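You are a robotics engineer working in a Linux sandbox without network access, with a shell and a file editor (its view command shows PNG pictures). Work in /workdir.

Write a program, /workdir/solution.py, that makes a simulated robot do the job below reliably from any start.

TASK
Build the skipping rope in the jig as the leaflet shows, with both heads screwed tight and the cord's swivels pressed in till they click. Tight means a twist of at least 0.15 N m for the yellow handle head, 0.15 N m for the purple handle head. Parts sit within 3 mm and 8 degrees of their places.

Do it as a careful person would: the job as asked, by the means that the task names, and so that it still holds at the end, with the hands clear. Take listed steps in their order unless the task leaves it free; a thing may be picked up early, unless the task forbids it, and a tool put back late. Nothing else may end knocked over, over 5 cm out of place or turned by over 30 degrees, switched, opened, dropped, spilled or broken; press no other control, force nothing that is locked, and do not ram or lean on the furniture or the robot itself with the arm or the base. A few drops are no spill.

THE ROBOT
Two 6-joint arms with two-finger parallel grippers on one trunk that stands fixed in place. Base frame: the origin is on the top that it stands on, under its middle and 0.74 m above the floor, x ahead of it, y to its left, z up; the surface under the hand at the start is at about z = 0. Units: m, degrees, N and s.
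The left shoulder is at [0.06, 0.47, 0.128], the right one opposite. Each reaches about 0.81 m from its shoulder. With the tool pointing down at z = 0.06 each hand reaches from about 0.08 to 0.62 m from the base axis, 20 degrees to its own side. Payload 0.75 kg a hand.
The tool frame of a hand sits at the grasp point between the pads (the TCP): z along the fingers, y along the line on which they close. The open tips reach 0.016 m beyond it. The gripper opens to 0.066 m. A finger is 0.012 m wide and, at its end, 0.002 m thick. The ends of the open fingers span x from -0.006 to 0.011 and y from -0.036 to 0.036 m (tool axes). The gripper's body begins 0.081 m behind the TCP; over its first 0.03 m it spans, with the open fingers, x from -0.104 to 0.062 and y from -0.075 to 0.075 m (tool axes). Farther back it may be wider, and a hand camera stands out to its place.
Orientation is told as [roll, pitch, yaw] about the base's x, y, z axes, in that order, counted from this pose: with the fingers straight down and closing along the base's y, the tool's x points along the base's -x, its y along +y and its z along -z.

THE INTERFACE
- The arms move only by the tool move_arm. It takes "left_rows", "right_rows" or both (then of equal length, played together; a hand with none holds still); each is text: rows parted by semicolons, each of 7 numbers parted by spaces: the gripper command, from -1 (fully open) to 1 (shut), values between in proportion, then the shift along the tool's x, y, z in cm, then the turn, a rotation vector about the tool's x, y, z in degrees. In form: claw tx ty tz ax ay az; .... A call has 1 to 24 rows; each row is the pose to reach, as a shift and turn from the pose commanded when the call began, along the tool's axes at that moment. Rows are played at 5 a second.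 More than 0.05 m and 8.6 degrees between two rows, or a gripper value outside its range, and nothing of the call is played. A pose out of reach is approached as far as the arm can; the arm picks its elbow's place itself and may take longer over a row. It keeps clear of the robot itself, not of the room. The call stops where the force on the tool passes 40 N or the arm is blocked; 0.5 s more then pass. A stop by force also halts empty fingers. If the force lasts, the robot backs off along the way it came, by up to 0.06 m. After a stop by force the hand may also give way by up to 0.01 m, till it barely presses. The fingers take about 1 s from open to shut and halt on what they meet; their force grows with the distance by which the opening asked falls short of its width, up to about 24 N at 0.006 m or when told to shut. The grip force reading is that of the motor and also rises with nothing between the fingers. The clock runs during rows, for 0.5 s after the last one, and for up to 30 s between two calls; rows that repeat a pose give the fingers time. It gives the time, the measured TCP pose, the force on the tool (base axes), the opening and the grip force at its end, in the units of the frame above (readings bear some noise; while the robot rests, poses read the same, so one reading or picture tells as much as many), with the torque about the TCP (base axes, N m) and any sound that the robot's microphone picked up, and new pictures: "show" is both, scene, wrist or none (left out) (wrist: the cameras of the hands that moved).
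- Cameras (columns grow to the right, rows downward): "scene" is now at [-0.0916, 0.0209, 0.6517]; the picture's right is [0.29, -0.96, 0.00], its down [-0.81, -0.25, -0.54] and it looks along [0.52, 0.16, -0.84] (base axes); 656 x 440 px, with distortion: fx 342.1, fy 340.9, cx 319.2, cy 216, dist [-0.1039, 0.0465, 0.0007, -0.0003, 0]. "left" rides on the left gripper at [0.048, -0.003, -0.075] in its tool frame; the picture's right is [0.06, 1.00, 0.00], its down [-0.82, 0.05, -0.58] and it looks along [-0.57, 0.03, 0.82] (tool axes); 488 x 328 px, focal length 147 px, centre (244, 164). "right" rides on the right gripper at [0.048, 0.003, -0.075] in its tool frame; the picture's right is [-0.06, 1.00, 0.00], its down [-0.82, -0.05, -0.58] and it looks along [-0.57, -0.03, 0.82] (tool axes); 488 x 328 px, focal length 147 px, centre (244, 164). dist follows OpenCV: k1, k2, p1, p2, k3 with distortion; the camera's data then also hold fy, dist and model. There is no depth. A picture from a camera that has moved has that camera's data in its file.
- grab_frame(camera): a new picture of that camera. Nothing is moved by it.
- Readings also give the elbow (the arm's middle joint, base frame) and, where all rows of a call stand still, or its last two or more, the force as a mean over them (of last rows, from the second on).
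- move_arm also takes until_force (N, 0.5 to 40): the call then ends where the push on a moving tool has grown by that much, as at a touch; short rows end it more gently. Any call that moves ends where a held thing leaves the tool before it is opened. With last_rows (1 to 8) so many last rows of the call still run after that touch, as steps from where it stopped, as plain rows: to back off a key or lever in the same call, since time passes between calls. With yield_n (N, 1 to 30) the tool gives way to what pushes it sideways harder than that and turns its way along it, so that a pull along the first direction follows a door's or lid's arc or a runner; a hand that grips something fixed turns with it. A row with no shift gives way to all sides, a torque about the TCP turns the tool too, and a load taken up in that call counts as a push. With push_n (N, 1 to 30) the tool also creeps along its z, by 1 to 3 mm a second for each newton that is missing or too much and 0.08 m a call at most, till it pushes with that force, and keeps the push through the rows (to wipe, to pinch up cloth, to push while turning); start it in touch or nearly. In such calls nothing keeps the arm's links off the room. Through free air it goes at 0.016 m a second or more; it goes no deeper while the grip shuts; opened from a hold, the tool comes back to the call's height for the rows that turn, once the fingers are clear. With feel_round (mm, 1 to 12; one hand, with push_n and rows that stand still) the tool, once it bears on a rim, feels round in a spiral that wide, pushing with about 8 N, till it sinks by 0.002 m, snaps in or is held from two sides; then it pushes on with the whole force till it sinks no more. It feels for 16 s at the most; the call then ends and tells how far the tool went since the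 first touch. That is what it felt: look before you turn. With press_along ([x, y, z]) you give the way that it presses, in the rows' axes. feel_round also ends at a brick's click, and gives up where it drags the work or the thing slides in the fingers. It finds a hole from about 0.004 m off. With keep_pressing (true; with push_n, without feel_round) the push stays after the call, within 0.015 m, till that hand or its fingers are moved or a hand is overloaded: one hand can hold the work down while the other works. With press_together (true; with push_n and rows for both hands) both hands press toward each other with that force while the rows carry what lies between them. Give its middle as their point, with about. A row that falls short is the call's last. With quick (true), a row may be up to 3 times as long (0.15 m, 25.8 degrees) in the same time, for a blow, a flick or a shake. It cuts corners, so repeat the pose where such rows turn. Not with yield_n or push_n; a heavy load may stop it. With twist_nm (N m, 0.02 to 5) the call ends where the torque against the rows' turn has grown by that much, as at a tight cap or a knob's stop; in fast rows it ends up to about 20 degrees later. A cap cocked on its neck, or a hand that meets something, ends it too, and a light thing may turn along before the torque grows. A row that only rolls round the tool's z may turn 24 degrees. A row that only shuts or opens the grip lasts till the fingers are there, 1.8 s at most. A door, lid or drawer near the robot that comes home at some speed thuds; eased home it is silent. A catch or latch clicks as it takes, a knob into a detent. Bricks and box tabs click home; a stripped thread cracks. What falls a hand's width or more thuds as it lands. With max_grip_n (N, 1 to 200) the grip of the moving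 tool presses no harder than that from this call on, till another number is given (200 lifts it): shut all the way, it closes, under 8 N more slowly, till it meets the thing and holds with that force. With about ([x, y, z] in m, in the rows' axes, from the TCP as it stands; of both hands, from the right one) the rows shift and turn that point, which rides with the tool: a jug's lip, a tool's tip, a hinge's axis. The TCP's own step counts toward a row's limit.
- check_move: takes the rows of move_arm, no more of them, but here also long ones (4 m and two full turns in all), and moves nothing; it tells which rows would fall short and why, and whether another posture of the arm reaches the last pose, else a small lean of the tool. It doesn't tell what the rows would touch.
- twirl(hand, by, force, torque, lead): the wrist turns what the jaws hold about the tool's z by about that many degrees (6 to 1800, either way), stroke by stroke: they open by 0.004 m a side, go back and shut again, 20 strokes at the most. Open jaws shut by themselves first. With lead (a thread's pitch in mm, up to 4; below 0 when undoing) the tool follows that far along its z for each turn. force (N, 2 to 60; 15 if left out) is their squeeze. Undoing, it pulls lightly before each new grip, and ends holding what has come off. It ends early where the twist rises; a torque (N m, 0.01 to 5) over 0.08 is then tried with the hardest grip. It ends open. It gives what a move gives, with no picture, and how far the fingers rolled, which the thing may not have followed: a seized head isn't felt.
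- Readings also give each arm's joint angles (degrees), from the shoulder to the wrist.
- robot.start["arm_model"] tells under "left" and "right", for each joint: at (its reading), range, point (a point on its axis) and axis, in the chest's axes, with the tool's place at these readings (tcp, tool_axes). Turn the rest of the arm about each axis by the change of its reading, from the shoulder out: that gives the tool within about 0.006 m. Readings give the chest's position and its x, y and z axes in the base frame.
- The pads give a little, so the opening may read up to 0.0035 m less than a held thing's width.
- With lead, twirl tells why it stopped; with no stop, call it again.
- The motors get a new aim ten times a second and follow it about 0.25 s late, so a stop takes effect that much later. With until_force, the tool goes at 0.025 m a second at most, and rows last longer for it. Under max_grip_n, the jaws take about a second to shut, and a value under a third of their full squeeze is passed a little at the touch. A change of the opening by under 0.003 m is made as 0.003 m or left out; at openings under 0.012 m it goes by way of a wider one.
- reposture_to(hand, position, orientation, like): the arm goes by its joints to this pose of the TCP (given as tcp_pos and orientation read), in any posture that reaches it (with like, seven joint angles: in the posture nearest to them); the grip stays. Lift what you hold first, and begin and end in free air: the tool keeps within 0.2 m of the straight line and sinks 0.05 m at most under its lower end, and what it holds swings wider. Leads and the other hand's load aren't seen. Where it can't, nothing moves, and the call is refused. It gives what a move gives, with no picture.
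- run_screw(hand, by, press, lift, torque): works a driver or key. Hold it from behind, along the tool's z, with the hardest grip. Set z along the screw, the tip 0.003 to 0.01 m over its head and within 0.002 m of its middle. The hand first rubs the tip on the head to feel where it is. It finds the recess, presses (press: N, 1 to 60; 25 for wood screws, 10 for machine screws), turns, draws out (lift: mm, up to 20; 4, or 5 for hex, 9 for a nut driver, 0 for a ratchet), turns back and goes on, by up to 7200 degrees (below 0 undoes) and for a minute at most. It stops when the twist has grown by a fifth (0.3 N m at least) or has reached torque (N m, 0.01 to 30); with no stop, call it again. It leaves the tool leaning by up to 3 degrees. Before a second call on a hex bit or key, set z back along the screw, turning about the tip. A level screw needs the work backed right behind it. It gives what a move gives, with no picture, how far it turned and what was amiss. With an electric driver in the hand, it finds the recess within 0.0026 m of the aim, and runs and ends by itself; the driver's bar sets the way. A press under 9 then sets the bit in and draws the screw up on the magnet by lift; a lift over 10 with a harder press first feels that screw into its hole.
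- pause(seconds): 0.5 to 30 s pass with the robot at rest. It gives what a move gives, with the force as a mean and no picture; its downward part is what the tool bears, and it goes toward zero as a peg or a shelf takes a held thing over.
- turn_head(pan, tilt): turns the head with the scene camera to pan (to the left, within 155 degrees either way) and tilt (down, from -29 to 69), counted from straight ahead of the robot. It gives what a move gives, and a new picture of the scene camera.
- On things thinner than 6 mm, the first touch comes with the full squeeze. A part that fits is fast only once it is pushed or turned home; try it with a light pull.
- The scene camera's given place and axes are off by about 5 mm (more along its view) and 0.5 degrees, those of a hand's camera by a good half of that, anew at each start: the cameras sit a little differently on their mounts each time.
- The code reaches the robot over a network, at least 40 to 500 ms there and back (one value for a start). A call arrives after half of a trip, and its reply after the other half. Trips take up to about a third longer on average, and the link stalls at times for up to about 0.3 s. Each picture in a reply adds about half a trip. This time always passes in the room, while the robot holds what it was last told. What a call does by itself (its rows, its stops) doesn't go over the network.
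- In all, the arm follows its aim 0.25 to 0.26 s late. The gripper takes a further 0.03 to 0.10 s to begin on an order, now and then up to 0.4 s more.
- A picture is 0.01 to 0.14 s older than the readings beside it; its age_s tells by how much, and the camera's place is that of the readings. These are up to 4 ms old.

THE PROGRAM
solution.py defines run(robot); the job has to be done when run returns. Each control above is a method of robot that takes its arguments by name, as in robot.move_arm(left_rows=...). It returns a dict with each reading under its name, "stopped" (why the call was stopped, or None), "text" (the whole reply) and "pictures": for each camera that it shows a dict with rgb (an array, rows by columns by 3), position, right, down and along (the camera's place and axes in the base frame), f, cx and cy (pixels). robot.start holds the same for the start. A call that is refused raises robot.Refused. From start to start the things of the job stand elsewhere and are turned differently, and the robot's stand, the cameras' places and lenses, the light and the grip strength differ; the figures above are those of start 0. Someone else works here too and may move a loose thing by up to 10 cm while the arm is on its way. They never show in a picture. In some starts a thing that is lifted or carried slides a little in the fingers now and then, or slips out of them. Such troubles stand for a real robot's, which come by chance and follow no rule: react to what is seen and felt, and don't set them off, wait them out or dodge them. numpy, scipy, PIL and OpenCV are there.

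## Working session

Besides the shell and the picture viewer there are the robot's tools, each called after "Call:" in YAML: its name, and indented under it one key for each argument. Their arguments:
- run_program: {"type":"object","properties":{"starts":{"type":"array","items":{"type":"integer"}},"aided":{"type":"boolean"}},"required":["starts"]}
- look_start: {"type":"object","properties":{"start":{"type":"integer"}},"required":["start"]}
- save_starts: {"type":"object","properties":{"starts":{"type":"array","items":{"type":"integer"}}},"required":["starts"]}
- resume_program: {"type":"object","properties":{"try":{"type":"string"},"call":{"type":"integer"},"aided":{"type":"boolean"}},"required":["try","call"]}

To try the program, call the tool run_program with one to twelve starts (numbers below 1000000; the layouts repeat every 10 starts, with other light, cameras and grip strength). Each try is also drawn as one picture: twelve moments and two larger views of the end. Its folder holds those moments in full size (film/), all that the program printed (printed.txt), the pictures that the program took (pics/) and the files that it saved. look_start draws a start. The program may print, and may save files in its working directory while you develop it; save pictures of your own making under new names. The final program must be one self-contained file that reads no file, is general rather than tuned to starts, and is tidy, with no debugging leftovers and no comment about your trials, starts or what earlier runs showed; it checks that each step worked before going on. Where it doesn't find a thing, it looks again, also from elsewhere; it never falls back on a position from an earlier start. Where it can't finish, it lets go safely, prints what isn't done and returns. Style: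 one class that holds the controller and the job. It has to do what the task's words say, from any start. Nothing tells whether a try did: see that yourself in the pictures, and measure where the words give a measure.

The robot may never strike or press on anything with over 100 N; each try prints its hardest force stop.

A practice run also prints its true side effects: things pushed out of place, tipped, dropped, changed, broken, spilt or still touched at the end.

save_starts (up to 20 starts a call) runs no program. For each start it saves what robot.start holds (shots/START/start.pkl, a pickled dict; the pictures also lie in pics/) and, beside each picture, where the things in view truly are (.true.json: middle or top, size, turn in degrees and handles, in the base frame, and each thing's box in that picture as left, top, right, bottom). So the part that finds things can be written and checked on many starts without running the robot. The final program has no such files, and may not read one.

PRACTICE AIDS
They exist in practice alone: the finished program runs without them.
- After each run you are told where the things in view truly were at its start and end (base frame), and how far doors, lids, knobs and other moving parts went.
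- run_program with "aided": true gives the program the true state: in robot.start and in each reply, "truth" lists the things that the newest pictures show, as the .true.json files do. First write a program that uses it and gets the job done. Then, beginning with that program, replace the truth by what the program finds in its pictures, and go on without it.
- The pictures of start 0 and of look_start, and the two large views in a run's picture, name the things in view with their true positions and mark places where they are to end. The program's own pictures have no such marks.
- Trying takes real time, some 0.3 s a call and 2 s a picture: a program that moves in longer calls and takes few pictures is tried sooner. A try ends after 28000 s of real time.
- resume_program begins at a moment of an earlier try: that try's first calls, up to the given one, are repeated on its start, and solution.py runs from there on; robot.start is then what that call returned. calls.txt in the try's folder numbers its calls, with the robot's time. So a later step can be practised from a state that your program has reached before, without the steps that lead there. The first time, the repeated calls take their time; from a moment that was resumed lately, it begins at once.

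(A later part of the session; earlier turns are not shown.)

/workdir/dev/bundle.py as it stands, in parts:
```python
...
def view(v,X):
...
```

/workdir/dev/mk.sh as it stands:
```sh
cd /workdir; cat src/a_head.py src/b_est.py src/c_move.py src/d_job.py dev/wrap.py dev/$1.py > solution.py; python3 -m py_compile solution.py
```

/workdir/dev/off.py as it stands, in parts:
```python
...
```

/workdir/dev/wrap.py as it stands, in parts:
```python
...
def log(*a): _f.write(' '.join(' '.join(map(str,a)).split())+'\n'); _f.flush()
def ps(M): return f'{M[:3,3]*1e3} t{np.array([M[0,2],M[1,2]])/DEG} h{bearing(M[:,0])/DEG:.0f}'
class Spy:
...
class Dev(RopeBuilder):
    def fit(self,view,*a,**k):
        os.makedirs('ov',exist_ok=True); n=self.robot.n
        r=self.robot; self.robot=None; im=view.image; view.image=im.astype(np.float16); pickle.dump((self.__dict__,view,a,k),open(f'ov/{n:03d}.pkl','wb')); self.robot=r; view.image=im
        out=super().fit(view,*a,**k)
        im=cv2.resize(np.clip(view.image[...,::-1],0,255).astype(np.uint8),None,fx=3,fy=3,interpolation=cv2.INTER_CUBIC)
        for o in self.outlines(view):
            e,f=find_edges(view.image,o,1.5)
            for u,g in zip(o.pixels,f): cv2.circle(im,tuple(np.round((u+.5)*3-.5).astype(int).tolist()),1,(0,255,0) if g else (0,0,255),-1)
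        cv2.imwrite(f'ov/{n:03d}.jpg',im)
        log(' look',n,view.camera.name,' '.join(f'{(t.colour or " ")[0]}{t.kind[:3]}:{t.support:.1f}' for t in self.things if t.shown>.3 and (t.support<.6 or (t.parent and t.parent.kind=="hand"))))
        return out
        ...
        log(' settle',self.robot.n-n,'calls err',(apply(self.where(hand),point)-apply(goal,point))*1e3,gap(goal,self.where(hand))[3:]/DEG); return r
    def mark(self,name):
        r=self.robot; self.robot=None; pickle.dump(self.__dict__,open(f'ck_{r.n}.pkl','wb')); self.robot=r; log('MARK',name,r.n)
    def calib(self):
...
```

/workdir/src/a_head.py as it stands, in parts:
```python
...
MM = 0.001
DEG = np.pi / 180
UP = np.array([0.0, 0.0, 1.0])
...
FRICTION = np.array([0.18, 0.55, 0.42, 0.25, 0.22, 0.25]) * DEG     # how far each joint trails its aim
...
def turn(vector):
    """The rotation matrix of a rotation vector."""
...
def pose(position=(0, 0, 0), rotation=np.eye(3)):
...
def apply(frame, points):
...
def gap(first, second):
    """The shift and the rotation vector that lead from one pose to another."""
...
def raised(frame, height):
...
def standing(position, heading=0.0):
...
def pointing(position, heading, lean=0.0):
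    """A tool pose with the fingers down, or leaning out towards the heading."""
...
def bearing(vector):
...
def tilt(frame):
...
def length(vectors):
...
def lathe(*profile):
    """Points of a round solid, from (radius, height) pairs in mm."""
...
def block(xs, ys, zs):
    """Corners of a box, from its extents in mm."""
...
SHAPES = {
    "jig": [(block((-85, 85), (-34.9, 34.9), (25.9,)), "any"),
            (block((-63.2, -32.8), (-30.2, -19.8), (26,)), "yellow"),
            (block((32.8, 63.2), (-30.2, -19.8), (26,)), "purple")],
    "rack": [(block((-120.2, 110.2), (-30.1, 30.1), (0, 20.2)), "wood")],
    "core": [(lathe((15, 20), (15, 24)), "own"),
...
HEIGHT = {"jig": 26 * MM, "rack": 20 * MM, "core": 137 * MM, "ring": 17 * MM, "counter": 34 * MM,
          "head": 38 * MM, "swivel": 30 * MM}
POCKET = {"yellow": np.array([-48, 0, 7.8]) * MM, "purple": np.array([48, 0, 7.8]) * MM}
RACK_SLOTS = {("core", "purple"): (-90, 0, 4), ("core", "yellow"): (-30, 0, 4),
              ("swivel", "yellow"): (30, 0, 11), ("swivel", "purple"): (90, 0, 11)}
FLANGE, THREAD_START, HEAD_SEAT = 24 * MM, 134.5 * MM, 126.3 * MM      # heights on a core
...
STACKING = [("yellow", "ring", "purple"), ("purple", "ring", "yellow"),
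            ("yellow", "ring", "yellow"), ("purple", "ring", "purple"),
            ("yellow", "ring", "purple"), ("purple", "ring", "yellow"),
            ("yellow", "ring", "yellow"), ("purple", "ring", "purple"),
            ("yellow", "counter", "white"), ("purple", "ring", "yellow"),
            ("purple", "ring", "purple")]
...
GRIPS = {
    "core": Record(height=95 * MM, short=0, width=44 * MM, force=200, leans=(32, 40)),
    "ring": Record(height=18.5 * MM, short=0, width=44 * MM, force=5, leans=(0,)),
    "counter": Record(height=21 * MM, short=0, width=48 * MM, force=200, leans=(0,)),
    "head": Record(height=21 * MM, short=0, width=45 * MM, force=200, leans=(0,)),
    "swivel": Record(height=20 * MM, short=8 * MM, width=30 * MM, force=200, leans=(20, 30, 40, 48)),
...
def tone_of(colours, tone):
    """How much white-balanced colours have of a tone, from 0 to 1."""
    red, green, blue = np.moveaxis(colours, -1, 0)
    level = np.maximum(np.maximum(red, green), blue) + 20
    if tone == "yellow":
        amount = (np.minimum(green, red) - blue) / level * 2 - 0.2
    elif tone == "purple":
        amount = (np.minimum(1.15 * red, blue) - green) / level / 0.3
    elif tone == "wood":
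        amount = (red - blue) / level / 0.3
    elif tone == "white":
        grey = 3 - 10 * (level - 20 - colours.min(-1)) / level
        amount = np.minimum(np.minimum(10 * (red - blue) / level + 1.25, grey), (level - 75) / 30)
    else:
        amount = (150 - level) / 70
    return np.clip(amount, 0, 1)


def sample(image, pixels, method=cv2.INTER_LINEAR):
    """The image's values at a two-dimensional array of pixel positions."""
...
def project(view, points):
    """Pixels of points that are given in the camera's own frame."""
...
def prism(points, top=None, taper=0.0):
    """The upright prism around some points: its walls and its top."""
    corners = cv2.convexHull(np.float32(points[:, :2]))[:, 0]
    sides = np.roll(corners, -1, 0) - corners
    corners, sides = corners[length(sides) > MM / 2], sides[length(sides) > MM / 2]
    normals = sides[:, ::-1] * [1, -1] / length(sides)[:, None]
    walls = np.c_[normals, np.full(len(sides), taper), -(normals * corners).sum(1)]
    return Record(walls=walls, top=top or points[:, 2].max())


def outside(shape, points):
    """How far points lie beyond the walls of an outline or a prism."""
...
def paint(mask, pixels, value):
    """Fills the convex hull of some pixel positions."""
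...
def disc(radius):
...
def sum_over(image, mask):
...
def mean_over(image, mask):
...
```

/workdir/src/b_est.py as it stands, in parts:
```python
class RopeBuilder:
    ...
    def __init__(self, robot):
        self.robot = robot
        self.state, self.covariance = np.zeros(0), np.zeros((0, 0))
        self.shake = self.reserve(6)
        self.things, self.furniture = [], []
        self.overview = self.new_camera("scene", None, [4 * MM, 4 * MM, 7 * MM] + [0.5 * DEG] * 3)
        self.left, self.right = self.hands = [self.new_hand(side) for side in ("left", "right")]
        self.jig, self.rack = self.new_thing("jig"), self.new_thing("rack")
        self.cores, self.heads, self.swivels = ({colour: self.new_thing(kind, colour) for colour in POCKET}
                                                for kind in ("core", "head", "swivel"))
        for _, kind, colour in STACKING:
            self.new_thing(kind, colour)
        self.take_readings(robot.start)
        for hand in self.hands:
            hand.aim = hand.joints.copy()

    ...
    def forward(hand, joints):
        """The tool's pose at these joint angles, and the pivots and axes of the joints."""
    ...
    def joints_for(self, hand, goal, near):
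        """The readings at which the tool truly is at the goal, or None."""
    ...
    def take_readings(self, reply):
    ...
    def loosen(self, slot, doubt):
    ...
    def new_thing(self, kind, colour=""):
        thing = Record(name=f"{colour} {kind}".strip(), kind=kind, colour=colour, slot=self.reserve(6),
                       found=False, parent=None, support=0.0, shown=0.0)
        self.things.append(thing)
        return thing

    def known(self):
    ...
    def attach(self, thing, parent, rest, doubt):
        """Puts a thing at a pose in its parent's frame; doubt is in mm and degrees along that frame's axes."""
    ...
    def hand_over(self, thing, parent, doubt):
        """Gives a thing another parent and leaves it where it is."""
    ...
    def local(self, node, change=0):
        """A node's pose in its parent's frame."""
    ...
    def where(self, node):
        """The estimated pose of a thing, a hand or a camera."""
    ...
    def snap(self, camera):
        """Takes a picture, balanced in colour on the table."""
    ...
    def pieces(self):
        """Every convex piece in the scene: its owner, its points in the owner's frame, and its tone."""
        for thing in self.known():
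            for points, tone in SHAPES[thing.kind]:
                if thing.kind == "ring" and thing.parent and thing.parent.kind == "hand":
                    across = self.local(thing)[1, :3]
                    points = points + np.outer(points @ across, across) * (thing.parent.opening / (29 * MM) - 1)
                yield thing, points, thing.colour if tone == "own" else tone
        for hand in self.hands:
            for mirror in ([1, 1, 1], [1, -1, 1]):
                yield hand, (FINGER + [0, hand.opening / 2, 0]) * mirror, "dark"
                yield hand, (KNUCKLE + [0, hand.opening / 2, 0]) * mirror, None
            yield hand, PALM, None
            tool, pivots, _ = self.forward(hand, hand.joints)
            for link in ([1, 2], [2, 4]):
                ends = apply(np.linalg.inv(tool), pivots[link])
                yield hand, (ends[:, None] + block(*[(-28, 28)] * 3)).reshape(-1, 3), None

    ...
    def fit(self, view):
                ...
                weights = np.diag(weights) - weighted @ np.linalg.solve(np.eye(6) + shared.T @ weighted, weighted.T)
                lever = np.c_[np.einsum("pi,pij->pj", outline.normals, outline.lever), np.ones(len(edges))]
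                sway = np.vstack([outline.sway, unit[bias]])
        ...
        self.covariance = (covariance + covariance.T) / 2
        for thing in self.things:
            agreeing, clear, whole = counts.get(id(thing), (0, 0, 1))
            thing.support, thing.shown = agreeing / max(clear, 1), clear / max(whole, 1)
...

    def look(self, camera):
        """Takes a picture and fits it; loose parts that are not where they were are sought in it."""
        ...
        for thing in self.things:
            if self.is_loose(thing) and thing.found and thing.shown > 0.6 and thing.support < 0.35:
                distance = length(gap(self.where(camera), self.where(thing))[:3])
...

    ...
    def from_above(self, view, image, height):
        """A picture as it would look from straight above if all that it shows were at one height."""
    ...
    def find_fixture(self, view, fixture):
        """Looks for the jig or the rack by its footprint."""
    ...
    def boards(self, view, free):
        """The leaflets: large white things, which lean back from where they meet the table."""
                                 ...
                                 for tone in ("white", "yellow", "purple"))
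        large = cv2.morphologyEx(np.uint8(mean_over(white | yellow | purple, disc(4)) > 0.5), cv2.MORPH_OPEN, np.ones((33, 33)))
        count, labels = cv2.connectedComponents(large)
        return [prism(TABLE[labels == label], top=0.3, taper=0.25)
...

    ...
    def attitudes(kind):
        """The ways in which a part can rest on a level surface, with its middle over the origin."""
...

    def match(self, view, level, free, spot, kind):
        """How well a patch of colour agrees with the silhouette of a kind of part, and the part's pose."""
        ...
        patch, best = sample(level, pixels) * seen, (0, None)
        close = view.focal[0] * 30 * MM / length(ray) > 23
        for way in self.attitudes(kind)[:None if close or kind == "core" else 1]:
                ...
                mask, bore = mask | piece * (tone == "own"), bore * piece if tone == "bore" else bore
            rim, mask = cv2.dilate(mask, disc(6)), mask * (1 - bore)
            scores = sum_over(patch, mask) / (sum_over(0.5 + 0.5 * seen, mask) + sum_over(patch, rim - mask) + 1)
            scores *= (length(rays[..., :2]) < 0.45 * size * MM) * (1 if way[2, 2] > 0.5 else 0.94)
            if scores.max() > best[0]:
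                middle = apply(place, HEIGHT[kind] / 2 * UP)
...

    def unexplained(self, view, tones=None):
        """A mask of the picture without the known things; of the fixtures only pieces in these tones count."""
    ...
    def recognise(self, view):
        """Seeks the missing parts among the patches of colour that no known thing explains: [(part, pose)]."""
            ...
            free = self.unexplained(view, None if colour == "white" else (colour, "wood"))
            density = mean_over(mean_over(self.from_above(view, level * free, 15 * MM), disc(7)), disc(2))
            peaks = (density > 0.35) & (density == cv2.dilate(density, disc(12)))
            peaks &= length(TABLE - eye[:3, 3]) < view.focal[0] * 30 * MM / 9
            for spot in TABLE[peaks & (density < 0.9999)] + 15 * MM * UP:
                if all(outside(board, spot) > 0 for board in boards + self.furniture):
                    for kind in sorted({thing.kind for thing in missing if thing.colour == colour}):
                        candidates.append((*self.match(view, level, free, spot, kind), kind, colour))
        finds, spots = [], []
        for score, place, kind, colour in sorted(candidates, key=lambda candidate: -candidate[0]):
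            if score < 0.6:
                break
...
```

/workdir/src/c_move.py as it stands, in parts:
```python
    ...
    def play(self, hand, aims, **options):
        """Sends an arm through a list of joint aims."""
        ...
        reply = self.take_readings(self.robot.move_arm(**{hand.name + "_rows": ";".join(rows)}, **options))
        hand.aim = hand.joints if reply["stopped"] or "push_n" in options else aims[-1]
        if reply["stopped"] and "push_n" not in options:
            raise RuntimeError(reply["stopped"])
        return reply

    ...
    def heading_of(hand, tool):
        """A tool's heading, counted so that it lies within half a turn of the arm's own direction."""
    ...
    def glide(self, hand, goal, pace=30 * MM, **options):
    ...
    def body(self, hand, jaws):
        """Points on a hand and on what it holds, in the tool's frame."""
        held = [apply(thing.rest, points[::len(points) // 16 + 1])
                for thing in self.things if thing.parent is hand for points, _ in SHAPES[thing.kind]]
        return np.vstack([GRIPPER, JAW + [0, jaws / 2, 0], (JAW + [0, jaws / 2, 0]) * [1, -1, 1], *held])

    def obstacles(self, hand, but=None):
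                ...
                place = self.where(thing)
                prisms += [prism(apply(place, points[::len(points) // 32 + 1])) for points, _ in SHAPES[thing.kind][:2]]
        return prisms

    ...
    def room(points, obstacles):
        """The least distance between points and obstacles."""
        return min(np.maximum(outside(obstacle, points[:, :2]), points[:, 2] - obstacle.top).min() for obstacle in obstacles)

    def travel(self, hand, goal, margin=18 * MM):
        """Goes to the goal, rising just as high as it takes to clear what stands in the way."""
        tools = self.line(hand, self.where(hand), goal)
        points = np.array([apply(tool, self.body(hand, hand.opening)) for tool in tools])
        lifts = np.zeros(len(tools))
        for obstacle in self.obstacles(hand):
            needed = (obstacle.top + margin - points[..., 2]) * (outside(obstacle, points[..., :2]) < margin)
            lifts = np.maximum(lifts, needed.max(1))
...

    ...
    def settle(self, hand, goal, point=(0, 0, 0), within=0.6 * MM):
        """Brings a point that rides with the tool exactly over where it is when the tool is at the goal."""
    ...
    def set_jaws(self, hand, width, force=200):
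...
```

View /workdir/v/a.png

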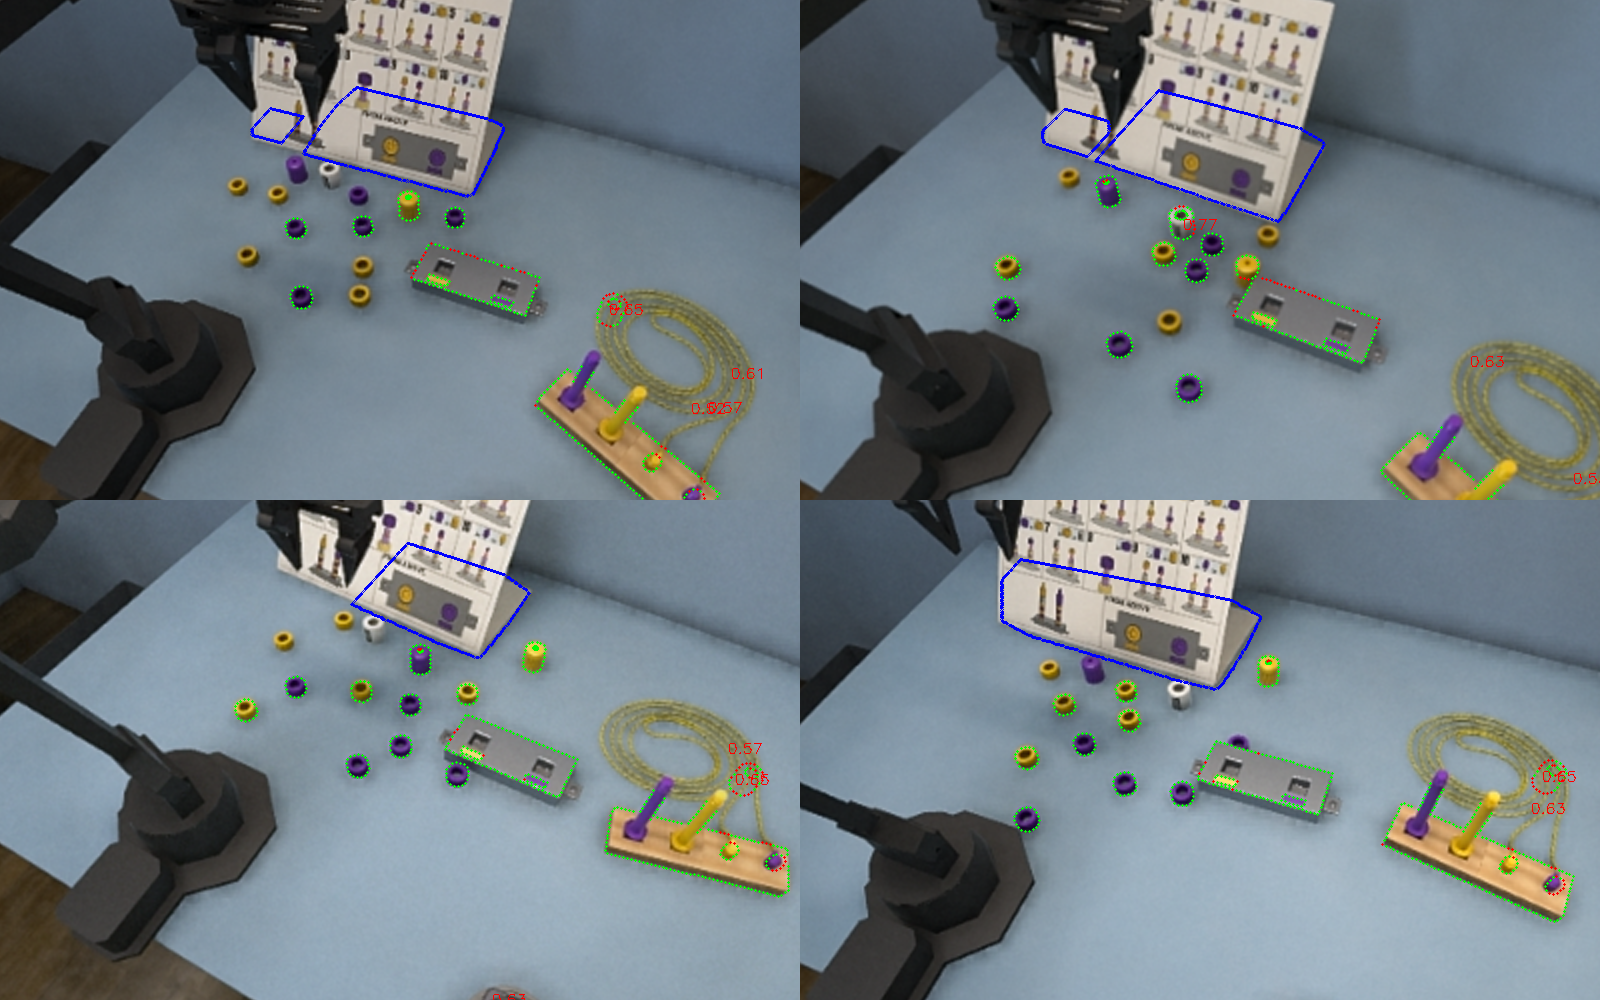

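```bash
cd /workdir && python3 - <<'E'
p='src/a_head.py'; s=open(p).read()
s=s.replace('''        grey = 3 - 10 * (level - 20 - colours.min(-1)) / level
        amount = np.minimum(np.minimum(10 * (red - blue) / level + 1.25, grey), (level - 75) / 30)
''','''        warmth, greenness = (red - blue) / level, (green - (red + blue) / 2) / level
        amount = np.min([10 * warmth + 1.25, 3 - 10 * warmth, 2.5 - 35 * np.abs(greenness), (level - 75) / 30], 0)
''')
s=s.replace('''            (block((32.8, 63.2), (-30.2, -19.8), (26,)), "purple")],''','''            (block((32.8, 63.2), (-30.2, -19.8), (26,)), "purple"),
            (block((-85, 85), (-35, 35), (0, 26)), None), (block((-103, 103), (-12, 12), (0, 6)), None)],''')
open(p,'w').write(s)
p='src/b_est.py'; s=open(p).read()
s=s.replace('''            rim, mask = cv2.dilate(mask, disc(6)), mask * (1 - bore)
            scores = sum_over(patch, mask) / (sum_over(0.5 + 0.5 * seen, mask) + sum_over(patch, rim - mask) + 1)
''','''            rim = cv2.dilate(mask, disc(7)) - mask * (1 - bore)
            mask = cv2.erode(mask * (1 - bore), disc(1 if close else 2))
            scores = sum_over(patch, mask) / (sum_over(0.35 + 0.65 * seen, mask) + sum_over(patch, rim) + 1)
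''')
s=s.replace('''        large = cv2.morphologyEx(np.uint8(mean_over(white | yellow | purple, disc(4)) > 0.5), cv2.MORPH_OPEN, np.ones((33, 33)))
''','''        printed = np.uint8(mean_over(white | yellow | purple, disc(4)) > 0.5)
        large = cv2.morphologyEx(printed, cv2.MORPH_OPEN, np.ones((33, 33)))
''')
s=s.replace('''            density = mean_over(mean_over(self.from_above(view, level * free, 15 * MM), disc(7)), disc(2))
''','''            for board in boards:
                paint(free, project(view, apply(np.linalg.inv(eye), board.corners)), 0)
            density = mean_over(mean_over(self.from_above(view, level * free, 15 * MM), disc(7)), disc(2))
''').replace("for board in boards + self.furniture","for board in self.furniture").replace("if score < 0.6:","if score < 0.68:")
open(p,'w').write(s)
p='src/a_head.py'; s=open(p).read()
s=s.replace("return Record(walls=walls, top=top or points[:, 2].max())","return Record(walls=walls, corners=np.pad(corners, [(0, 0), (0, 1)]), top=top or points[:, 2].max())")
open(p,'w').write(s)
E
(python3 dev/t1.py $(seq 0 9) > /tmp/a &  python3 dev/t1.py $(seq 10 19) > /tmp/b; wait); cat /tmp/a /tmp/b | sed 's/| good \[\] bad \[\]//; s/boards.*room .. //; s/ [0-9.]* [0-9.]*s$//'
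```

```text
0 | good [(0.71, pr), (0.71, pr)] bad [(0.67, ph)]  
1 | good [(0.49, pr), (0.67, pr)] bad [(0.66, ph)] MISS purple ring MISS purple ring | good [(0.71, pr), (0.75, pr)] bad [] 
2 | good [(0.64, yh), (0.66, pr)] bad [(0.65, ph)] MISS yellow head MISS purple head MISS yellow ring MISS purple ring | good [(0.47, ph), (0.73, pr)] bad [(0.64, ph)] MISS yellow head MISS purple head MISS yellow ring 
3 | good [(0.65, pr), (0.68, pr)] bad [(0.67, wc)] MISS purple ring MISS purple ring | good [(0.61, pr), (0.69, pr)] bad [] MISS purple ring 
4 | good [(0.67, pr), (0.69, pr)] bad [(0.7, ph)] MISS purple ring | good [(0.78, pr)] bad [] 
5 | good [(0.67, pr), (0.69, pr)] bad [(0.69, ph)] MISS purple ring  MISS purple ring 
6 | good [(0.51, pr), (0.66, pr)] bad [(0.68, ph)] MISS purple ring MISS purple ring MISS purple ring | good [(0.71, pr)] bad [] MISS purple ring MISS purple ring 
7 | good [(0.7, pr), (0.71, pr)] bad [(0.69, wc)]  
8 | good [(0.68, pr), (0.71, pr)] bad [(0.7, wc)] MISS purple ring  MISS purple ring 
9 | good [(0.6, yr), (0.63, yr)] bad [(0.65, ph)] MISS purple head MISS yellow ring MISS yellow ring MISS yellow ring MISS yellow ring MISS purple ring MISS white counter MISS yellow ring MISS purple ring | good [(0.5, yr), (0.52, yr)] bad [(0.68, ph)] WRONG purple head MISS yellow ring MISS yellow ring MISS yellow ring MISS yellow ring MISS purple ring MISS white counter MISS yellow ring MISS purple ring 
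10 | good [(0.68, pr), (0.7, pr)] bad [(0.66, wc)]  
11 | good [(0.49, pr), (0.66, pr)] bad [(0.68, ph)] MISS purple head MISS purple ring MISS purple ring MISS purple ring | good [(0.67, ph), (0.7, pr)] bad [(0.64, ph)] MISS purple head MISS purple ring 
12 | good [(0.64, pr), (0.65, yr)] bad [(0.67, ph)] MISS purple ring MISS purple ring MISS yellow ring MISS purple ring MISS yellow ring MISS purple ring | good [(0.44, pr), (0.52, yr)] bad [] MISS purple ring MISS purple ring MISS yellow ring MISS purple ring MISS yellow ring MISS purple ring 
13 | good [(0.66, pr), (0.69, yr)] bad [(0.68, ph)] MISS purple ring  MISS purple ring 
14 | good [(0.63, pr), (0.66, pr)] bad [(0.69, ph)] MISS purple ring MISS yellow ring MISS purple ring MISS white counter MISS yellow ring MISS purple ring | good [(0.52, pr), (0.68, pr)] bad [] MISS purple ring 
15 | good [(0.63, pr), (0.65, pr)] bad [(0.67, ph)] MISS purple ring MISS purple ring | good [(0.71, pr), (0.77, pr)] bad [] 
16 | good [(0.49, pr), (0.66, pr)] bad [(0.65, ph)] MISS purple head MISS purple ring MISS yellow ring MISS purple ring | good [(0.52, yr), (0.71, pr)] bad [(0.62, ph)] MISS yellow ring MISS purple ring 
17 | good [(0.65, yr), (0.66, pr)] bad [(0.68, ph)] MISS purple ring MISS purple ring MISS yellow ring MISS purple ring | good [(0.5, pr), (0.51, pr)] bad [] MISS purple ring MISS purple ring MISS yellow ring MISS purple ring 
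18 | good [(0.68, pr), (0.7, pr)] bad [(0.73, wc)]  
19 | good [(0.73, pr), (0.76, pr)] bad [(0.68, ph)]  
```

```bash
cd /workdir && python3 - <<'E'
p='src/b_est.py'; s=open(p).read()
a=s.index('        close = view.focal[0] * 30'); b=s.index('            if scores.max() > best[0]:')
s=s[:a]+'''        coarse = length(ray) / view.focal[0] / MM
        for way in self.attitudes(kind)[:None if coarse < 1.3 or kind == "core" else 1]:
            place = np.linalg.inv(facing) @ pose(spot * [1, 1, 0]) @ way
            mask, bore = np.zeros(seen.shape, np.uint8), int(kind == "ring")
            for points, tone in SHAPES[kind]:
                points, piece = apply(place, points), 0 * mask
                paint(piece, points[:, :2] / points[:, 2:] * length(ray) / MM + size, 1)
                mask, bore = mask | piece * (tone == "own"), bore * piece if tone == "bore" else bore
            blurred, scores = cv2.GaussianBlur(np.float32(mask * (1 - bore)), (0, 0), coarse + 0.5), 0
            around = sum_over(patch ** 2, cv2.dilate(mask, disc(9))) + 1
            for edge in (0.5, 0.7):     # blur makes some colours look smaller
                model = np.clip(0.5 + 2 * (blurred - edge), 0, 1)
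                whole = around + sum_over(0.35 + 0.65 * seen, model ** 2)
                scores = np.maximum(scores, 2 * sum_over(patch, model) / whole)
            scores *= (length(rays[..., :2]) < 0.45 * size * MM) * (1 if way[2, 2] > 0.5 else 0.98)
'''+s[b:]
s=s.replace("if score < 0.68:","if score < 0.82:")
open(p,'w').write(s)
E
(python3 dev/t1.py $(seq 0 9) > /tmp/a &  python3 dev/t1.py $(seq 10 19) > /tmp/b; wait); cat /tmp/a /tmp/b | sed 's/| good \[\] bad \[\]//; s/boards.*room .. //; s/ [0-9.]* [0-9.]*s$//; s/purple /p/g; s/yellow /y/g'
```

```text
0 | good [(0.94, wc), (0.97, yr)] bad [(0.91, ph)]  
1 | good [(0.85, pr), (0.96, wc)] bad [(0.91, ph)]  
2 | good [(0.92, yh), (0.95, wc)] bad [(0.93, yr)] MISS yhead MISS phead WRONG yring | good [(0.76, ph)] bad [] MISS yhead MISS phead WRONG yring 
3 | good [(0.95, yr), (0.97, pr)] bad [(0.92, ph)]  
4 | good [(0.97, pr), (0.97, wc)] bad [(0.92, ph)]  
5 | good [(0.93, wc), (0.96, yr)] bad [(0.92, ph)]  
6 | good [(0.86, pr), (0.95, wc)] bad [(0.92, ph)]  
7 | good [(0.92, wc), (0.96, ph)] bad [(0.9, ph)]  
8 | good [(0.94, wc), (0.96, yr)] bad [(0.9, ph)]  
9 | good [(0.95, yr), (0.96, yr)] bad [(0.91, ph)] MISS phead MISS yring MISS white counter MISS yring MISS pring | good [(0.98, pr)] bad [(0.93, ph)] MISS phead MISS yring MISS white counter MISS yring 
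10 | good [(0.97, pr), (0.97, pr)] bad [(0.9, ph)]  
11 | good [(0.86, pr), (0.95, wc)] bad [(0.92, ph)] MISS phead | good [(0.91, ph)] bad [] 
12 | good [(0.94, yr), (0.95, yh)] bad [(0.93, yr)]  
13 | good [(0.89, wc), (0.95, yr)] bad [(0.92, ph)]  
14 | good [(0.97, pr), (0.97, pr)] bad [(0.94, ph)] MISS yring MISS white counter MISS yring | good [(0.95, yr), (0.97, yr)] bad [] 
15 | good [(0.96, pr), (0.96, wc)] bad [(0.92, ph)]  
16 | good [(0.86, pr), (0.96, wc)] bad [(0.91, ph)] MISS phead MISS yring | good [(0.93, yr), (0.97, ph)] bad [] 
17 | good [(0.95, yr), (0.95, yr)] bad [(0.92, ph)]  
18 | good [(0.9, wc), (0.95, yr)] bad [(0.91, ph)]  
19 | good [(0.97, wc), (0.97, yr)] bad [(0.9, ph)]  
```

```bash
cd /workdir && python3 - <<'E'
p='src/b_est.py'; s=open(p).read()
s=s.replace("found=False, parent=None, support=0.0, shown=0.0)","found=False, tumbled=False, parent=None, support=0.0, shown=0.0)")
s=s.replace("def match(self, view, level, free, spot, kind):","def match(self, view, level, free, spot, kind, tumbled):")
s=s.replace('[:None if coarse < 1.3 or kind == "core" else 1]','[:None if kind == "core" or (tumbled and coarse < 1.3) else 1]')
s=s.replace('''                        candidates.append((*self.match(view, level, free, spot, kind), kind, colour))''','''                        tumbled = any(thing.tumbled for thing in self.things if thing.name == f"{colour} {kind}")
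                        candidates.append((*self.match(view, level, free, spot, kind, tumbled), kind, colour))''')
s=s.replace("thing.shown > 0.6 and thing.support < 0.35","thing.shown > 0.6 and thing.support < 0.45")
s=s.replace("self.things, self.furniture = [], []","self.things, self.furniture = [], [prism(lathe((55, 650)))]")
s+='''    def read_display(self, view, counter):
        """Turns the counter's pose to where its dark display is seen; returns whether it was seen."""
        place = np.linalg.inv(self.where(view.camera)) @ self.where(counter)
        angles = bearing(np.linalg.inv(place)[:3, 3]) + np.arange(-66, 67) * DEG
        wall = np.array([[[17 * np.cos(a), 17 * np.sin(a), z] for z in range(7, 28)] for a in angles]) * MM
        levels = np.percentile(sample(view.image, project(view, apply(place, wall))).mean(-1), 25, axis=1)
        dark = np.clip((0.8 - levels / np.percentile(levels, 80)) / 0.3, 0, 1)
        dark *= np.abs(np.arange(len(dark)) - np.convolve(dark, np.ones(41), "same").argmax()) < 30
        if not 28 < dark.sum() < 55 or dark[0] + dark[-1] > 0.5:
            return False
        counter.rest = counter.rest @ standing((0, 0, 0), np.average(angles, weights=dark) + 90 * DEG)
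        return True

'''
open(p,'w').write(s)

p='src/c_move.py'; s=open(p).read()
s=s.replace('''        hand.aim = hand.joints if reply["stopped"] or "push_n" in options else aims[-1]
        if reply["stopped"] and "push_n" not in options:
''','''        hand.aim = hand.joints if reply["stopped"] else aims[-1]
        if reply["stopped"] and "twist" not in reply["stopped"]:
''')
s=s.replace('''        held = [apply(thing.rest, points[::len(points) // 16 + 1])
                for thing in self.things if thing.parent is hand for points, _ in SHAPES[thing.kind]]''','''        held = [apply(self.local(thing), points[::len(points) // 32 + 1])
                for thing in self.known() if thing.parent is hand for points, _ in SHAPES[thing.kind]]''')
s=s.replace('''        for thing in self.things:
            if thing is not but''','''        for thing in self.known():
            if thing is not but''').replace("[prism(apply(place, points[::len(points) // 32 + 1])) for points, _ in SHAPES[thing.kind][:2]]",'''[prism(apply(place, points[::3 if len(points) > 8 else 1]))
                           for points, tone in SHAPES[thing.kind] if tone in ("own", "wood", None)]''')
s=s.replace("outside(obstacle, points[:, :2])","outside(obstacle, points)").replace("outside(obstacle, points[..., :2])","outside(obstacle, points)")
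s=s.replace("        points = np.array([apply(tool, self.body(hand, hand.opening)) for tool in tools])","        body = self.body(hand, hand.opening)\n        points = np.array([apply(tool, body) for tool in tools])")
s+='''    def strain(self, hand, tool):
        """How awkward it is for an arm to hold the tool so; infinite where it cannot."""
        outward = bearing(tool[:3, 3] - hand.pivots[0])
        swing, roll = np.sign(hand.axes[[0, 5], 2]) * [outward, self.heading_of(hand, tool) - outward]
        joints = self.joints_for(hand, tool, np.array([swing, 0.3, 1.2, 0, 1.2, roll]))
        if joints is None or np.min([joints - hand.limits[:, 0], hand.limits[:, 1] - joints]) < 4 * DEG:
            return np.inf
        if min(joints[2], joints[4]) < 22 * DEG:
            return np.inf
        return (25 * DEG / joints[2]) ** 2 + (25 * DEG / joints[4]) ** 2 + joints[3] ** 2 + 0.1 * joints[5] ** 2

    def dip(self, hand, depth, force):
        """Lowers a hand by its shoulder alone, till it is that much deeper or meets that force; returns the depth."""
        tool, pivots, axes = self.forward(hand, hand.joints)
        down = np.eye(6)[1] / -np.cross(axes[1], tool[:3, 3] - pivots[1])[2]
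        aim = hand.joints + np.clip(hand.aim - hand.joints, -FRICTION / 3, FRICTION / 3)
        aim[1] = hand.joints[1] + 0.6 * FRICTION[1] * np.sign(down[1])
        sunk = 0.0
        for _ in range(int(depth / MM) + 12):
            aim, before = aim + 1.2 * MM * down, sunk
            self.play(hand, [aim] * 3)
            sunk = tool[2, 3] - self.forward(hand, hand.joints)[0][2, 3]
            if sunk > depth or (hand.force[2] > force and sunk - before < 0.6 * MM):
                break
        return sunk

    def roll(self, hand, angle, step=20 * DEG, **options):
        """Turns the last joint alone, till the tool is that far anticlockwise of the arm's own direction."""
        last = np.r_[hand.aim[:5], angle * np.sign(hand.axes[5, 2])]
        count = min(24, int(abs(last[5] - hand.aim[5]) / step) + 1)
        return self.play(hand, np.linspace(hand.aim, last, count + 1)[1:], **options)

    def outward(self, hand, position, turned=0.0, lean=0.0):
        """A tool pose that heads away from the arm's shoulder."""
        return pointing(position, bearing(position - hand.pivots[0]) + turned * DEG, lean * DEG)

'''
open(p,'w').write(s)
E
cat > src/d_job.py <<'E'
    # ----------------------------------------------------------------- looking

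    def park(self, hand):
        """Takes a hand up and to its own side, out of the scene camera's way."""
        spot = hand.pivots[0] * [1, 1, 0] + ((0.17, 0.13, 0.24) if hand is self.left else (0.24, 0.1, 0.24))
        if length(self.where(hand)[:3, 3] - spot) > 20 * MM:
            self.travel(hand, self.outward(hand, spot))

    def watch_jig(self):
        """Places the right hand so that its camera sees the handles from the side."""
        spot = apply(self.where(self.jig), (0.175, -0.12, 0.17))
        self.travel(self.right, pointing(spot, bearing(self.where(self.jig)[:3, 3] - spot), 25 * DEG))

    def survey(self):
        """Finds everything, and learns the arms' errors by looking at it from several sides."""
        for hand in self.hands:
            self.glide(hand, raised(self.where(hand), max(0, 0.23 - self.where(hand)[2, 3])))
            self.park(hand)
        for pan in (20, 0, 40, -20):
            self.take_readings(self.robot.turn_head(pan=pan, tilt=56))
            view = self.snap(self.overview)
            for fixture in (self.jig, self.rack):
                if not fixture.found:
                    self.find_fixture(view, fixture)
            self.furniture += self.boards(view, self.unexplained(view)) * self.jig.found
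            if self.jig.found and self.rack.found:
                break
        else:
            raise RuntimeError("the jig or the rack is nowhere to be seen")
        for thing in self.things:
            if (thing.kind, thing.colour) in RACK_SLOTS:
                slot = pose(np.multiply(RACK_SLOTS[thing.kind, thing.colour], MM))
                self.attach(thing, self.rack, slot, [0.5, 0.5, 0.2, 0.5, 0.5, 0])
        self.look(self.overview)
        self.look(self.left.camera)
        jig, rack = self.where(self.jig)[:3, 3], self.where(self.rack)[:3, 3]
        parts = (jig + self.left.pivots[0] * [1, 1, 0]) / 2 + (0.1, 0.08, 0)
        for hand, spot, turned, lean in [
                (self.left, parts + (0, 0.08, 0.17), 20, 0), (self.left, parts + (0.03, -0.04, 0.12), 0, 0),
                (self.left, parts + (-0.02, -0.08, 0.16), -70, 0), (self.left, jig + (0, 0.03, 0.12), 40, 0),
                (self.left, jig + (-0.02, 0.05, 0.12), 0, 25), (self.left, parts + (0, 0, 0.2), 0, 0),
                (self.right, rack + (0.02, -0.04, 0.22), -30, 0), (self.right, rack + (0, 0, 0.19), 45, 0)]:
            self.travel(hand, self.outward(hand, spot, turned, lean))
            self.look(hand.camera)
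        self.park(self.right)

    def find(self, thing):
        """Looks from one place after another until a missing part turns up."""
        hand = self.left
        if not thing.found:
            self.look(hand.camera)
        if not thing.found:
            for each in self.hands:
                self.park(each)
            self.look(self.overview)
        for reach, swing in itertools.product((0.3, 0.4, 0.2), (-30, -60, -80, 0, 30)):
            if thing.found:
                return
            lookout = self.outward(hand, hand.pivots[0] * [1, 1, 0] + turn(swing * DEG * UP) @ (reach, 0, 0.2))
            if self.room(apply(lookout, self.body(hand, hand.opening)), self.obstacles(hand)) > 20 * MM:
                self.travel(hand, lookout)
                self.look(hand.camera)
        if not thing.found:
            raise RuntimeError(f"the {thing.name} is nowhere to be seen")

    # ---------------------------------------------------------------- handling

    def choose_grasp(self, hand, thing, seats):
        """The tool pose on a part that leaves most room around the hand and also suits one of its seats."""
        grip, place = GRIPS[thing.kind], self.where(thing)
        obstacles, body = self.obstacles(hand, but=thing), self.body(hand, grip.width)
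        headings = {"swivel": range(35, 146, 10), "counter": range(10, 171, 10)}.get(thing.kind, range(0, 360, 10))
        best = np.inf, None
        for lean, heading in itertools.product(grip.leans, headings):
            grasp = pointing(grip.height * UP, heading * DEG, lean * DEG) @ pose(-grip.short * UP)
            cost = self.strain(hand, place @ grasp) + lean / 100
            if cost < best[0] and seats:
                cost += min(self.strain(hand, seat @ grasp) for seat in seats)
            if cost < best[0]:
                room = self.room(apply(place @ grasp, body), obstacles)
                cost += (max(0, 9 * MM - room) / (4 * MM)) ** 2 if room > -2 * MM else np.inf
            if cost < best[0]:
                best = cost, place @ grasp
        if best[1] is None:
            raise RuntimeError(f"there is no way to take hold of the {thing.name}")
        return best[1]

    def stays(self, hand, thing):
        """Looks at a part and tells whether it still is where it was."""
        before = self.where(thing)
        self.loosen(thing.slot[:2], 0.5 * MM)
        view = self.look(hand.camera)
        if thing.support < 0.3 and thing.shown > 0.3:
            thing.found, thing.parent = False, None
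        if thing.found and thing.kind == "counter":
            self.read_display(view, thing)
        return thing.found and length(gap(before, self.where(thing))[:3]) < 5 * MM

    def fetch(self, hand, thing, seats=()):
        """Takes a part and lifts it, unless the hand has it already."""
        grip = GRIPS[thing.kind]
        for _ in range(6):
            if thing.parent is hand:
                return
            self.set_jaws(hand, grip.width)
            self.find(thing)
            if thing.kind == "counter":
                self.face_display(thing)
            self.travel(hand, self.choose_grasp(hand, thing, seats) @ pose(-55 * MM * UP))
            if not self.stays(hand, thing):
                continue
            grasp = self.choose_grasp(hand, thing, seats)
            if length(gap(self.where(hand), grasp)[3:]) > 5 * DEG:
                self.glide(hand, grasp @ pose(-55 * MM * UP))
            self.glide(hand, grasp, 15 * MM)
            self.settle(hand, grasp, within=MM)
            self.set_jaws(hand, 0, grip.force)
            if hand.opening < grip.width / 4:
                self.set_jaws(hand, grip.width)
                thing.found, thing.parent = False, None
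            else:
                self.hand_over(thing, hand, [1, 1.5, 1, 1, 2, 0])
            self.glide(hand, raised(self.where(hand), 30 * MM), 10 * MM)
        raise RuntimeError(f"the {thing.name} could not be picked up")

    def face_display(self, counter):
        """Looks at the counter from one side after another till its display is seen."""
        hand = self.left
        for turned in (0, 70, -70, 140, -140):
            lookout = self.outward(hand, apply(self.where(counter), 75 * MM * UP), turned) @ pose((45 * MM, 0, 0))
            if self.room(apply(lookout, self.body(hand, hand.opening)), self.obstacles(hand)) > 5 * MM:
                self.travel(hand, lookout)
                view = self.look(hand.camera)
                if not counter.found or self.read_display(view, counter):
                    return self.find(counter)

    def hover(self, hand, thing, seat, other):
        """Holds a part exactly at the pose that seat() gives, watched by two cameras in case it slides."""
        def goal():
            return seat() @ np.linalg.inv(self.local(thing))

        self.travel(hand, raised(goal(), 12 * MM))
        for visit in range(5):
            held = self.local(thing)
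            self.hand_over(thing, hand, [1.5, 0.3, 3, 0.5, 3, 0])
            self.look(hand.camera)
            self.look(other)
            error = gap(self.where(thing), seat())
            if visit and length(error[:2]) < 0.9 * MM and abs(error[2]) < 1.6 * MM:
                return
            if length(error[:3]) > 4 * MM:
                self.glide(hand, goal(), 8 * MM)
            self.settle(hand, goal(), self.local(thing)[:3, 3])

    def enter(self, hand, thing, mouth, other, depth, force):
        """Lowers a part into or onto the mouth that mouth() gives, trying beside it if it catches on the rim."""
        for offset in [(0, 0), (0, 0), (1.2, 0), (-1.2, 0), (0, 1.2), (0, -1.2)]:
            self.hover(hand, thing, lambda: mouth() @ pose(np.r_[offset, 2.5] * MM), other)
            above = gap(mouth(), self.where(thing))[2]
            if self.dip(hand, above + 2 * depth, force) > above + depth:
                return
            self.glide(hand, raised(self.where(hand), 8 * MM), 8 * MM)
        raise RuntimeError(f"the {thing.name} does not go into place")

    def coaxial(self, hand, thing, base, height, turned=0.0):
        """The pose of a round part on a base's axis, turned so that the hand holds it at ease."""
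        place = self.where(base) @ pose(height * UP)
        heading = bearing((self.outward(hand, place[:3, 3], turned) @ self.local(thing))[:, 0])
        return place @ standing((0, 0, 0), heading - bearing(place[:, 0]))

    def let_go(self, hand, thing, parent, rest, doubt):
        hand.aim = hand.joints
        self.set_jaws(hand, GRIPS[thing.kind].width)
        self.attach(thing, parent, rest, doubt)

    # --------------------------------------------------------------------- job

    def set_core(self, colour):
        hand, core = self.left, self.cores[colour]
        rests = [standing(POCKET[colour], quarter * 90 * DEG) for quarter in range(4)]
        self.fetch(hand, core, [self.where(self.jig) @ rest for rest in rests])
        rest = min(rests, key=lambda rest: self.strain(hand, self.where(self.jig) @ rest @ np.linalg.inv(self.local(core))))
        self.enter(hand, core, lambda: self.where(self.jig) @ raised(rest, 18 * MM), self.overview, 4 * MM, 8)
        self.glide(hand, self.where(self.jig) @ raised(rest, -2 * MM) @ np.linalg.inv(self.local(core)), 5 * MM)
        self.let_go(hand, core, self.jig, rest, [0.4, 0.4, 0.3, 0.2, 0.2, 0])
        self.glide(hand, self.where(hand) @ pose(-60 * MM * UP))
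        self.look(hand.camera)

    def stack(self, colour, kind, tint):
        hand, core = self.left, self.cores[colour]
        choice = [thing for thing in self.things if thing.name == f"{tint} {kind}" and thing.parent is None]
        thing = min(choice, key=lambda thing: length(gap(self.where(thing), self.where(core))[:3]) if thing.found else 9)
        level = FLANGE + sum(HEIGHT[other.kind] for other in self.known() if other.parent is core)
        squared = np.linalg.inv(pose(rotation=core.rest[:3, :3]))

        def seat(height):
            if kind == "counter":
                return self.where(core) @ raised(squared, height)
            return self.coaxial(hand, thing, core, height)

        self.fetch(hand, thing, [seat(HEIGHT["core"])] if kind == "counter" else [])
        self.enter(hand, thing, lambda: seat(HEIGHT["core"]), self.right.camera, 2.5 * MM, 4)
        lowest = max(level + MM, HEIGHT["core"] - 68 * MM - self.local(thing)[2, 3])
        self.glide(hand, seat(lowest) @ np.linalg.inv(self.local(thing)), 8 * MM)
        self.let_go(hand, thing, core, raised(squared, level), [0.6, 0.6, 1, 0, 0, 0])
        self.look(hand.camera)
        self.glide(hand, raised(self.where(hand), HEIGHT["core"] + 40 * MM - self.where(hand)[2, 3]))
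        return thing

    def screw_head(self, colour):
        hand, core, head = self.left, self.cores[colour], self.heads[colour]
        self.loosen(core.slot[:5], [0.3 * MM, 0.3 * MM, 0, 0.1 * DEG, 0.1 * DEG])
        for turned in (0, 90):
            self.travel(hand, self.outward(hand, apply(self.where(core), 160 * MM * UP), turned), 5 * MM)
            self.look(hand.camera)
        self.fetch(hand, head)
        self.enter(hand, head, lambda: self.coaxial(hand, head, core, HEIGHT["core"], 160), self.right.camera, 1.4 * MM, 4)

    def press_swivel(self, colour):
        hand, other = (self.left, self.right) if colour == "yellow" else (self.right, self.left)
        head, swivel = self.heads[colour], self.swivels[colour]

        def mouth():
            return pose(apply(self.where(head), HEIGHT["head"] * UP), self.where(self.jig)[:3, :3])

        self.fetch(hand, swivel, [mouth()])
        self.enter(hand, swivel, mouth, other.camera, 2 * MM, 4)


E
python3 - <<'E'
p='/workdir/dev/wrap.py'; s=open(p).read()
s=s.replace("for t in self.things if t.shown>.3 and (t.support<.6 or (t.parent and t.parent.kind==\"hand\"))))","for t in self.known() if t.shown>.3 and t.support<.5),' '.join(f'HELD {t.support:.1f} '+ps(self.local(t)) for t in self.known() if t.parent and t.parent.kind=='hand'))")
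s=s.replace("    def mark(",'''    def recognise(self,view):
        f=super().recognise(view); log(' missing',[t.name for t in self.things if not t.found][:4],'finds',[(t.name,(p[:2,3]*1e3).round().tolist(),round(tilt(p)/DEG)) for t,p in f][:4],len(f)) if any(not t.found for t in self.things) else 0; return f
    def dip(self,hand,depth,force):
        n=self.robot.n; r=super().dip(hand,depth,force); log(f' dip {depth*1e3:.1f} sunk {r*1e3:.1f} in {self.robot.n-n}',hand.force); return r
    def hover(self,hand,thing,seat,other):
        super().hover(hand,thing,seat,other); log(' hovering',thing.name,gap(seat(),self.where(thing))[:3]*1e3,'at',self.where(thing)[:3,3]*1e3)
        T=self.robot.truth
        if T:
            for t in (T['things'] if isinstance(T,dict) else T):
                if length(self.where(thing)[:2,3]-t['centre'][:2])<.02 and t['foot_top_z'][1]>.14: log('   TRUE',t['name'],t['centre'],t['yaw'],t['tilt'],t['foot_top_z'])
    def mark(''')
open(p,'w').write(s)
E
cat > dev/x5.py <<'E'
def run(robot):
    b=Dev(Spy(robot))
    b.survey(); b.calib(); b.mark('survey')
    for c in ('purple','yellow'): b.set_core(c)
    b.watch_jig(); b.look(b.right.camera); b.mark('cores')
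    for s in STACKING:
        log('STEP',s); t=b.stack(*s); log('stacked',ps(b.local(t)),round(t.support,2),round(t.shown,2))
    b.mark('stack')
E
sh dev/mk.sh x5
```

```text
(no output)
```

Call:
run_program:
  starts: [20]
  aided: true

```text
start 20: the program crashed; ended at 82 s after 39 calls; force stops 0; side effects: nr core purple is still touched; picture: runs/012_start20/film.png
truly, at the start (base frame, m): yellow handle core middle [0.171, -0.078, 0.072], turned -57.0 degrees; purple handle core middle [0.138, -0.027, 0.072], turned -57.0 degrees; purple foam ring middle [0.187, 0.432, 0.009], turned -127.0 degrees; yellow foam ring middle [0.25, 0.513, 0.009], turned -87.0 degrees; purple foam ring middle [0.321, 0.307, 0.009], turned -94.0 degrees; yellow foam ring middle [0.387, 0.358, 0.009], turned -58.0 degrees; yellow foam ring middle [0.245, 0.424, 0.009], turned -69.0 degrees; purple foam ring middle [0.26, 0.293, 0.009], turned -85.0 degrees; yellow foam ring middle [0.323, 0.525, 0.009], turned -107.0 degrees; purple foam ring middle [0.5, 0.174, 0.009], turned -66.0 degrees; yellow foam ring middle [0.376, 0.503, 0.009], turned -112.0 degrees; purple foam ring middle [0.373, 0.421, 0.009], turned -108.0 degrees; skip counter middle [0.462, 0.349, 0.017], turned -67.0 degrees; yellow handle head middle [0.459, 0.294, 0.019], turned -94.0 degrees; yellow swivel middle [0.204, -0.128, 0.026], turned -57.0 degrees; purple handle head middle [0.455, 0.469, 0.019], turned -88.0 degrees
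truly, at the end (base frame, m): yellow handle core middle [0.17, -0.077, 0.072], turned -57.0 degrees; purple handle core middle [0.137, -0.025, 0.1], turned -56.0 degrees; purple foam ring middle [0.187, 0.432, 0.009], turned -127.0 degrees; yellow foam ring middle [0.25, 0.513, 0.009], turned -87.0 degrees; purple foam ring middle [0.321, 0.307, 0.009], turned -94.0 degrees; yellow foam ring middle [0.387, 0.358, 0.009], turned -58.0 degrees; yellow foam ring middle [0.245, 0.424, 0.009], turned -69.0 degrees; purple foam ring middle [0.26, 0.293, 0.009], turned -85.0 degrees; purple foam ring middle [0.5, 0.174, 0.009], turned -66.0 degrees; purple foam ring middle [0.373, 0.421, 0.009], turned -108.0 degrees; yellow handle head middle [0.459, 0.294, 0.019], turned -94.0 degrees; yellow swivel middle [0.203, -0.127, 0.026], turned -57.0 degrees; purple swivel middle [0.233, -0.173, 0.026], turned -57.0 degrees; parts block middle [0.184, -0.097, 0.01], turned -57.0 degrees; blue score bar middle [0.253, -0.405, 0.013], turned -90.0 degrees; red goal middle [0.253, -0.47, 0.017], turned -90.0 degrees
solution.py:1182: RuntimeWarning: invalid value encountered in sqrt
  sd=np.sqrt(np.diag(self.covariance))
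Traceback (most recent call last):
  File "solution.py", line 1196, in run
    for c in ('purple','yellow'): b.set_core(c)
                                  ~~~~~~~~~~^^^
  File "solution.py", line 1086, in set_core
    self.enter(hand, core, lambda: self.where(self.jig) @ raised(rest, 18 * MM), self.overview, 4 * MM, 8)
    ~~~~~~~~~~^^^^^^^^^^^^^^^^^^^^^^^^^^^^^^^^^^^^^^^^^^^^^^^^^^^^^^^^^^^^^^^^^^^^^^^^^^^^^^^^^^^^^^^^^^^^
  File "solution.py", line 1061, in enter
    self.hover(hand, thing, lambda: mouth() @ pose(np.r_[offset, 2.5] * MM), other)
    ~~~~~~~~~~^^^^^^^^^^^^^^^^^^^^^^^^^^^^^^^^^^^^^^^^^^^^^^^^^^^^^^^^^^^^^^^^^^^^^
  File "solution.py", line 1174, in hover
    super().hover(hand,thing,seat,other); log(' hovering',thing.name,gap(seat(),self.where(thing))[:3]*1e3,'at',self.where(thing)[:3,3]*1e3)
    ~~~~~~~~~~~~~^^^^^^^^^^^^^^^^^^^^^^^
  File "solution.py", line 1045, in hover
    self.travel(hand, raised(goal(), 12 * MM))
    ~~~~~~~~~~~^^^^^^^^^^^^^^^^^^^^^^^^^^^^^^^
  File "solution.py", line 835, in travel
    self.route(hand, leg)
    ~~~~~~~~~~^^^^^^^^^^^
  File "solution.py", line 785, in route
    raise RuntimeError(f"the {hand.name} hand cannot reach {tool[:3, 3].round(3)}")
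RuntimeError: the left hand cannot reach [ 0.1 -0.   0.3]
```

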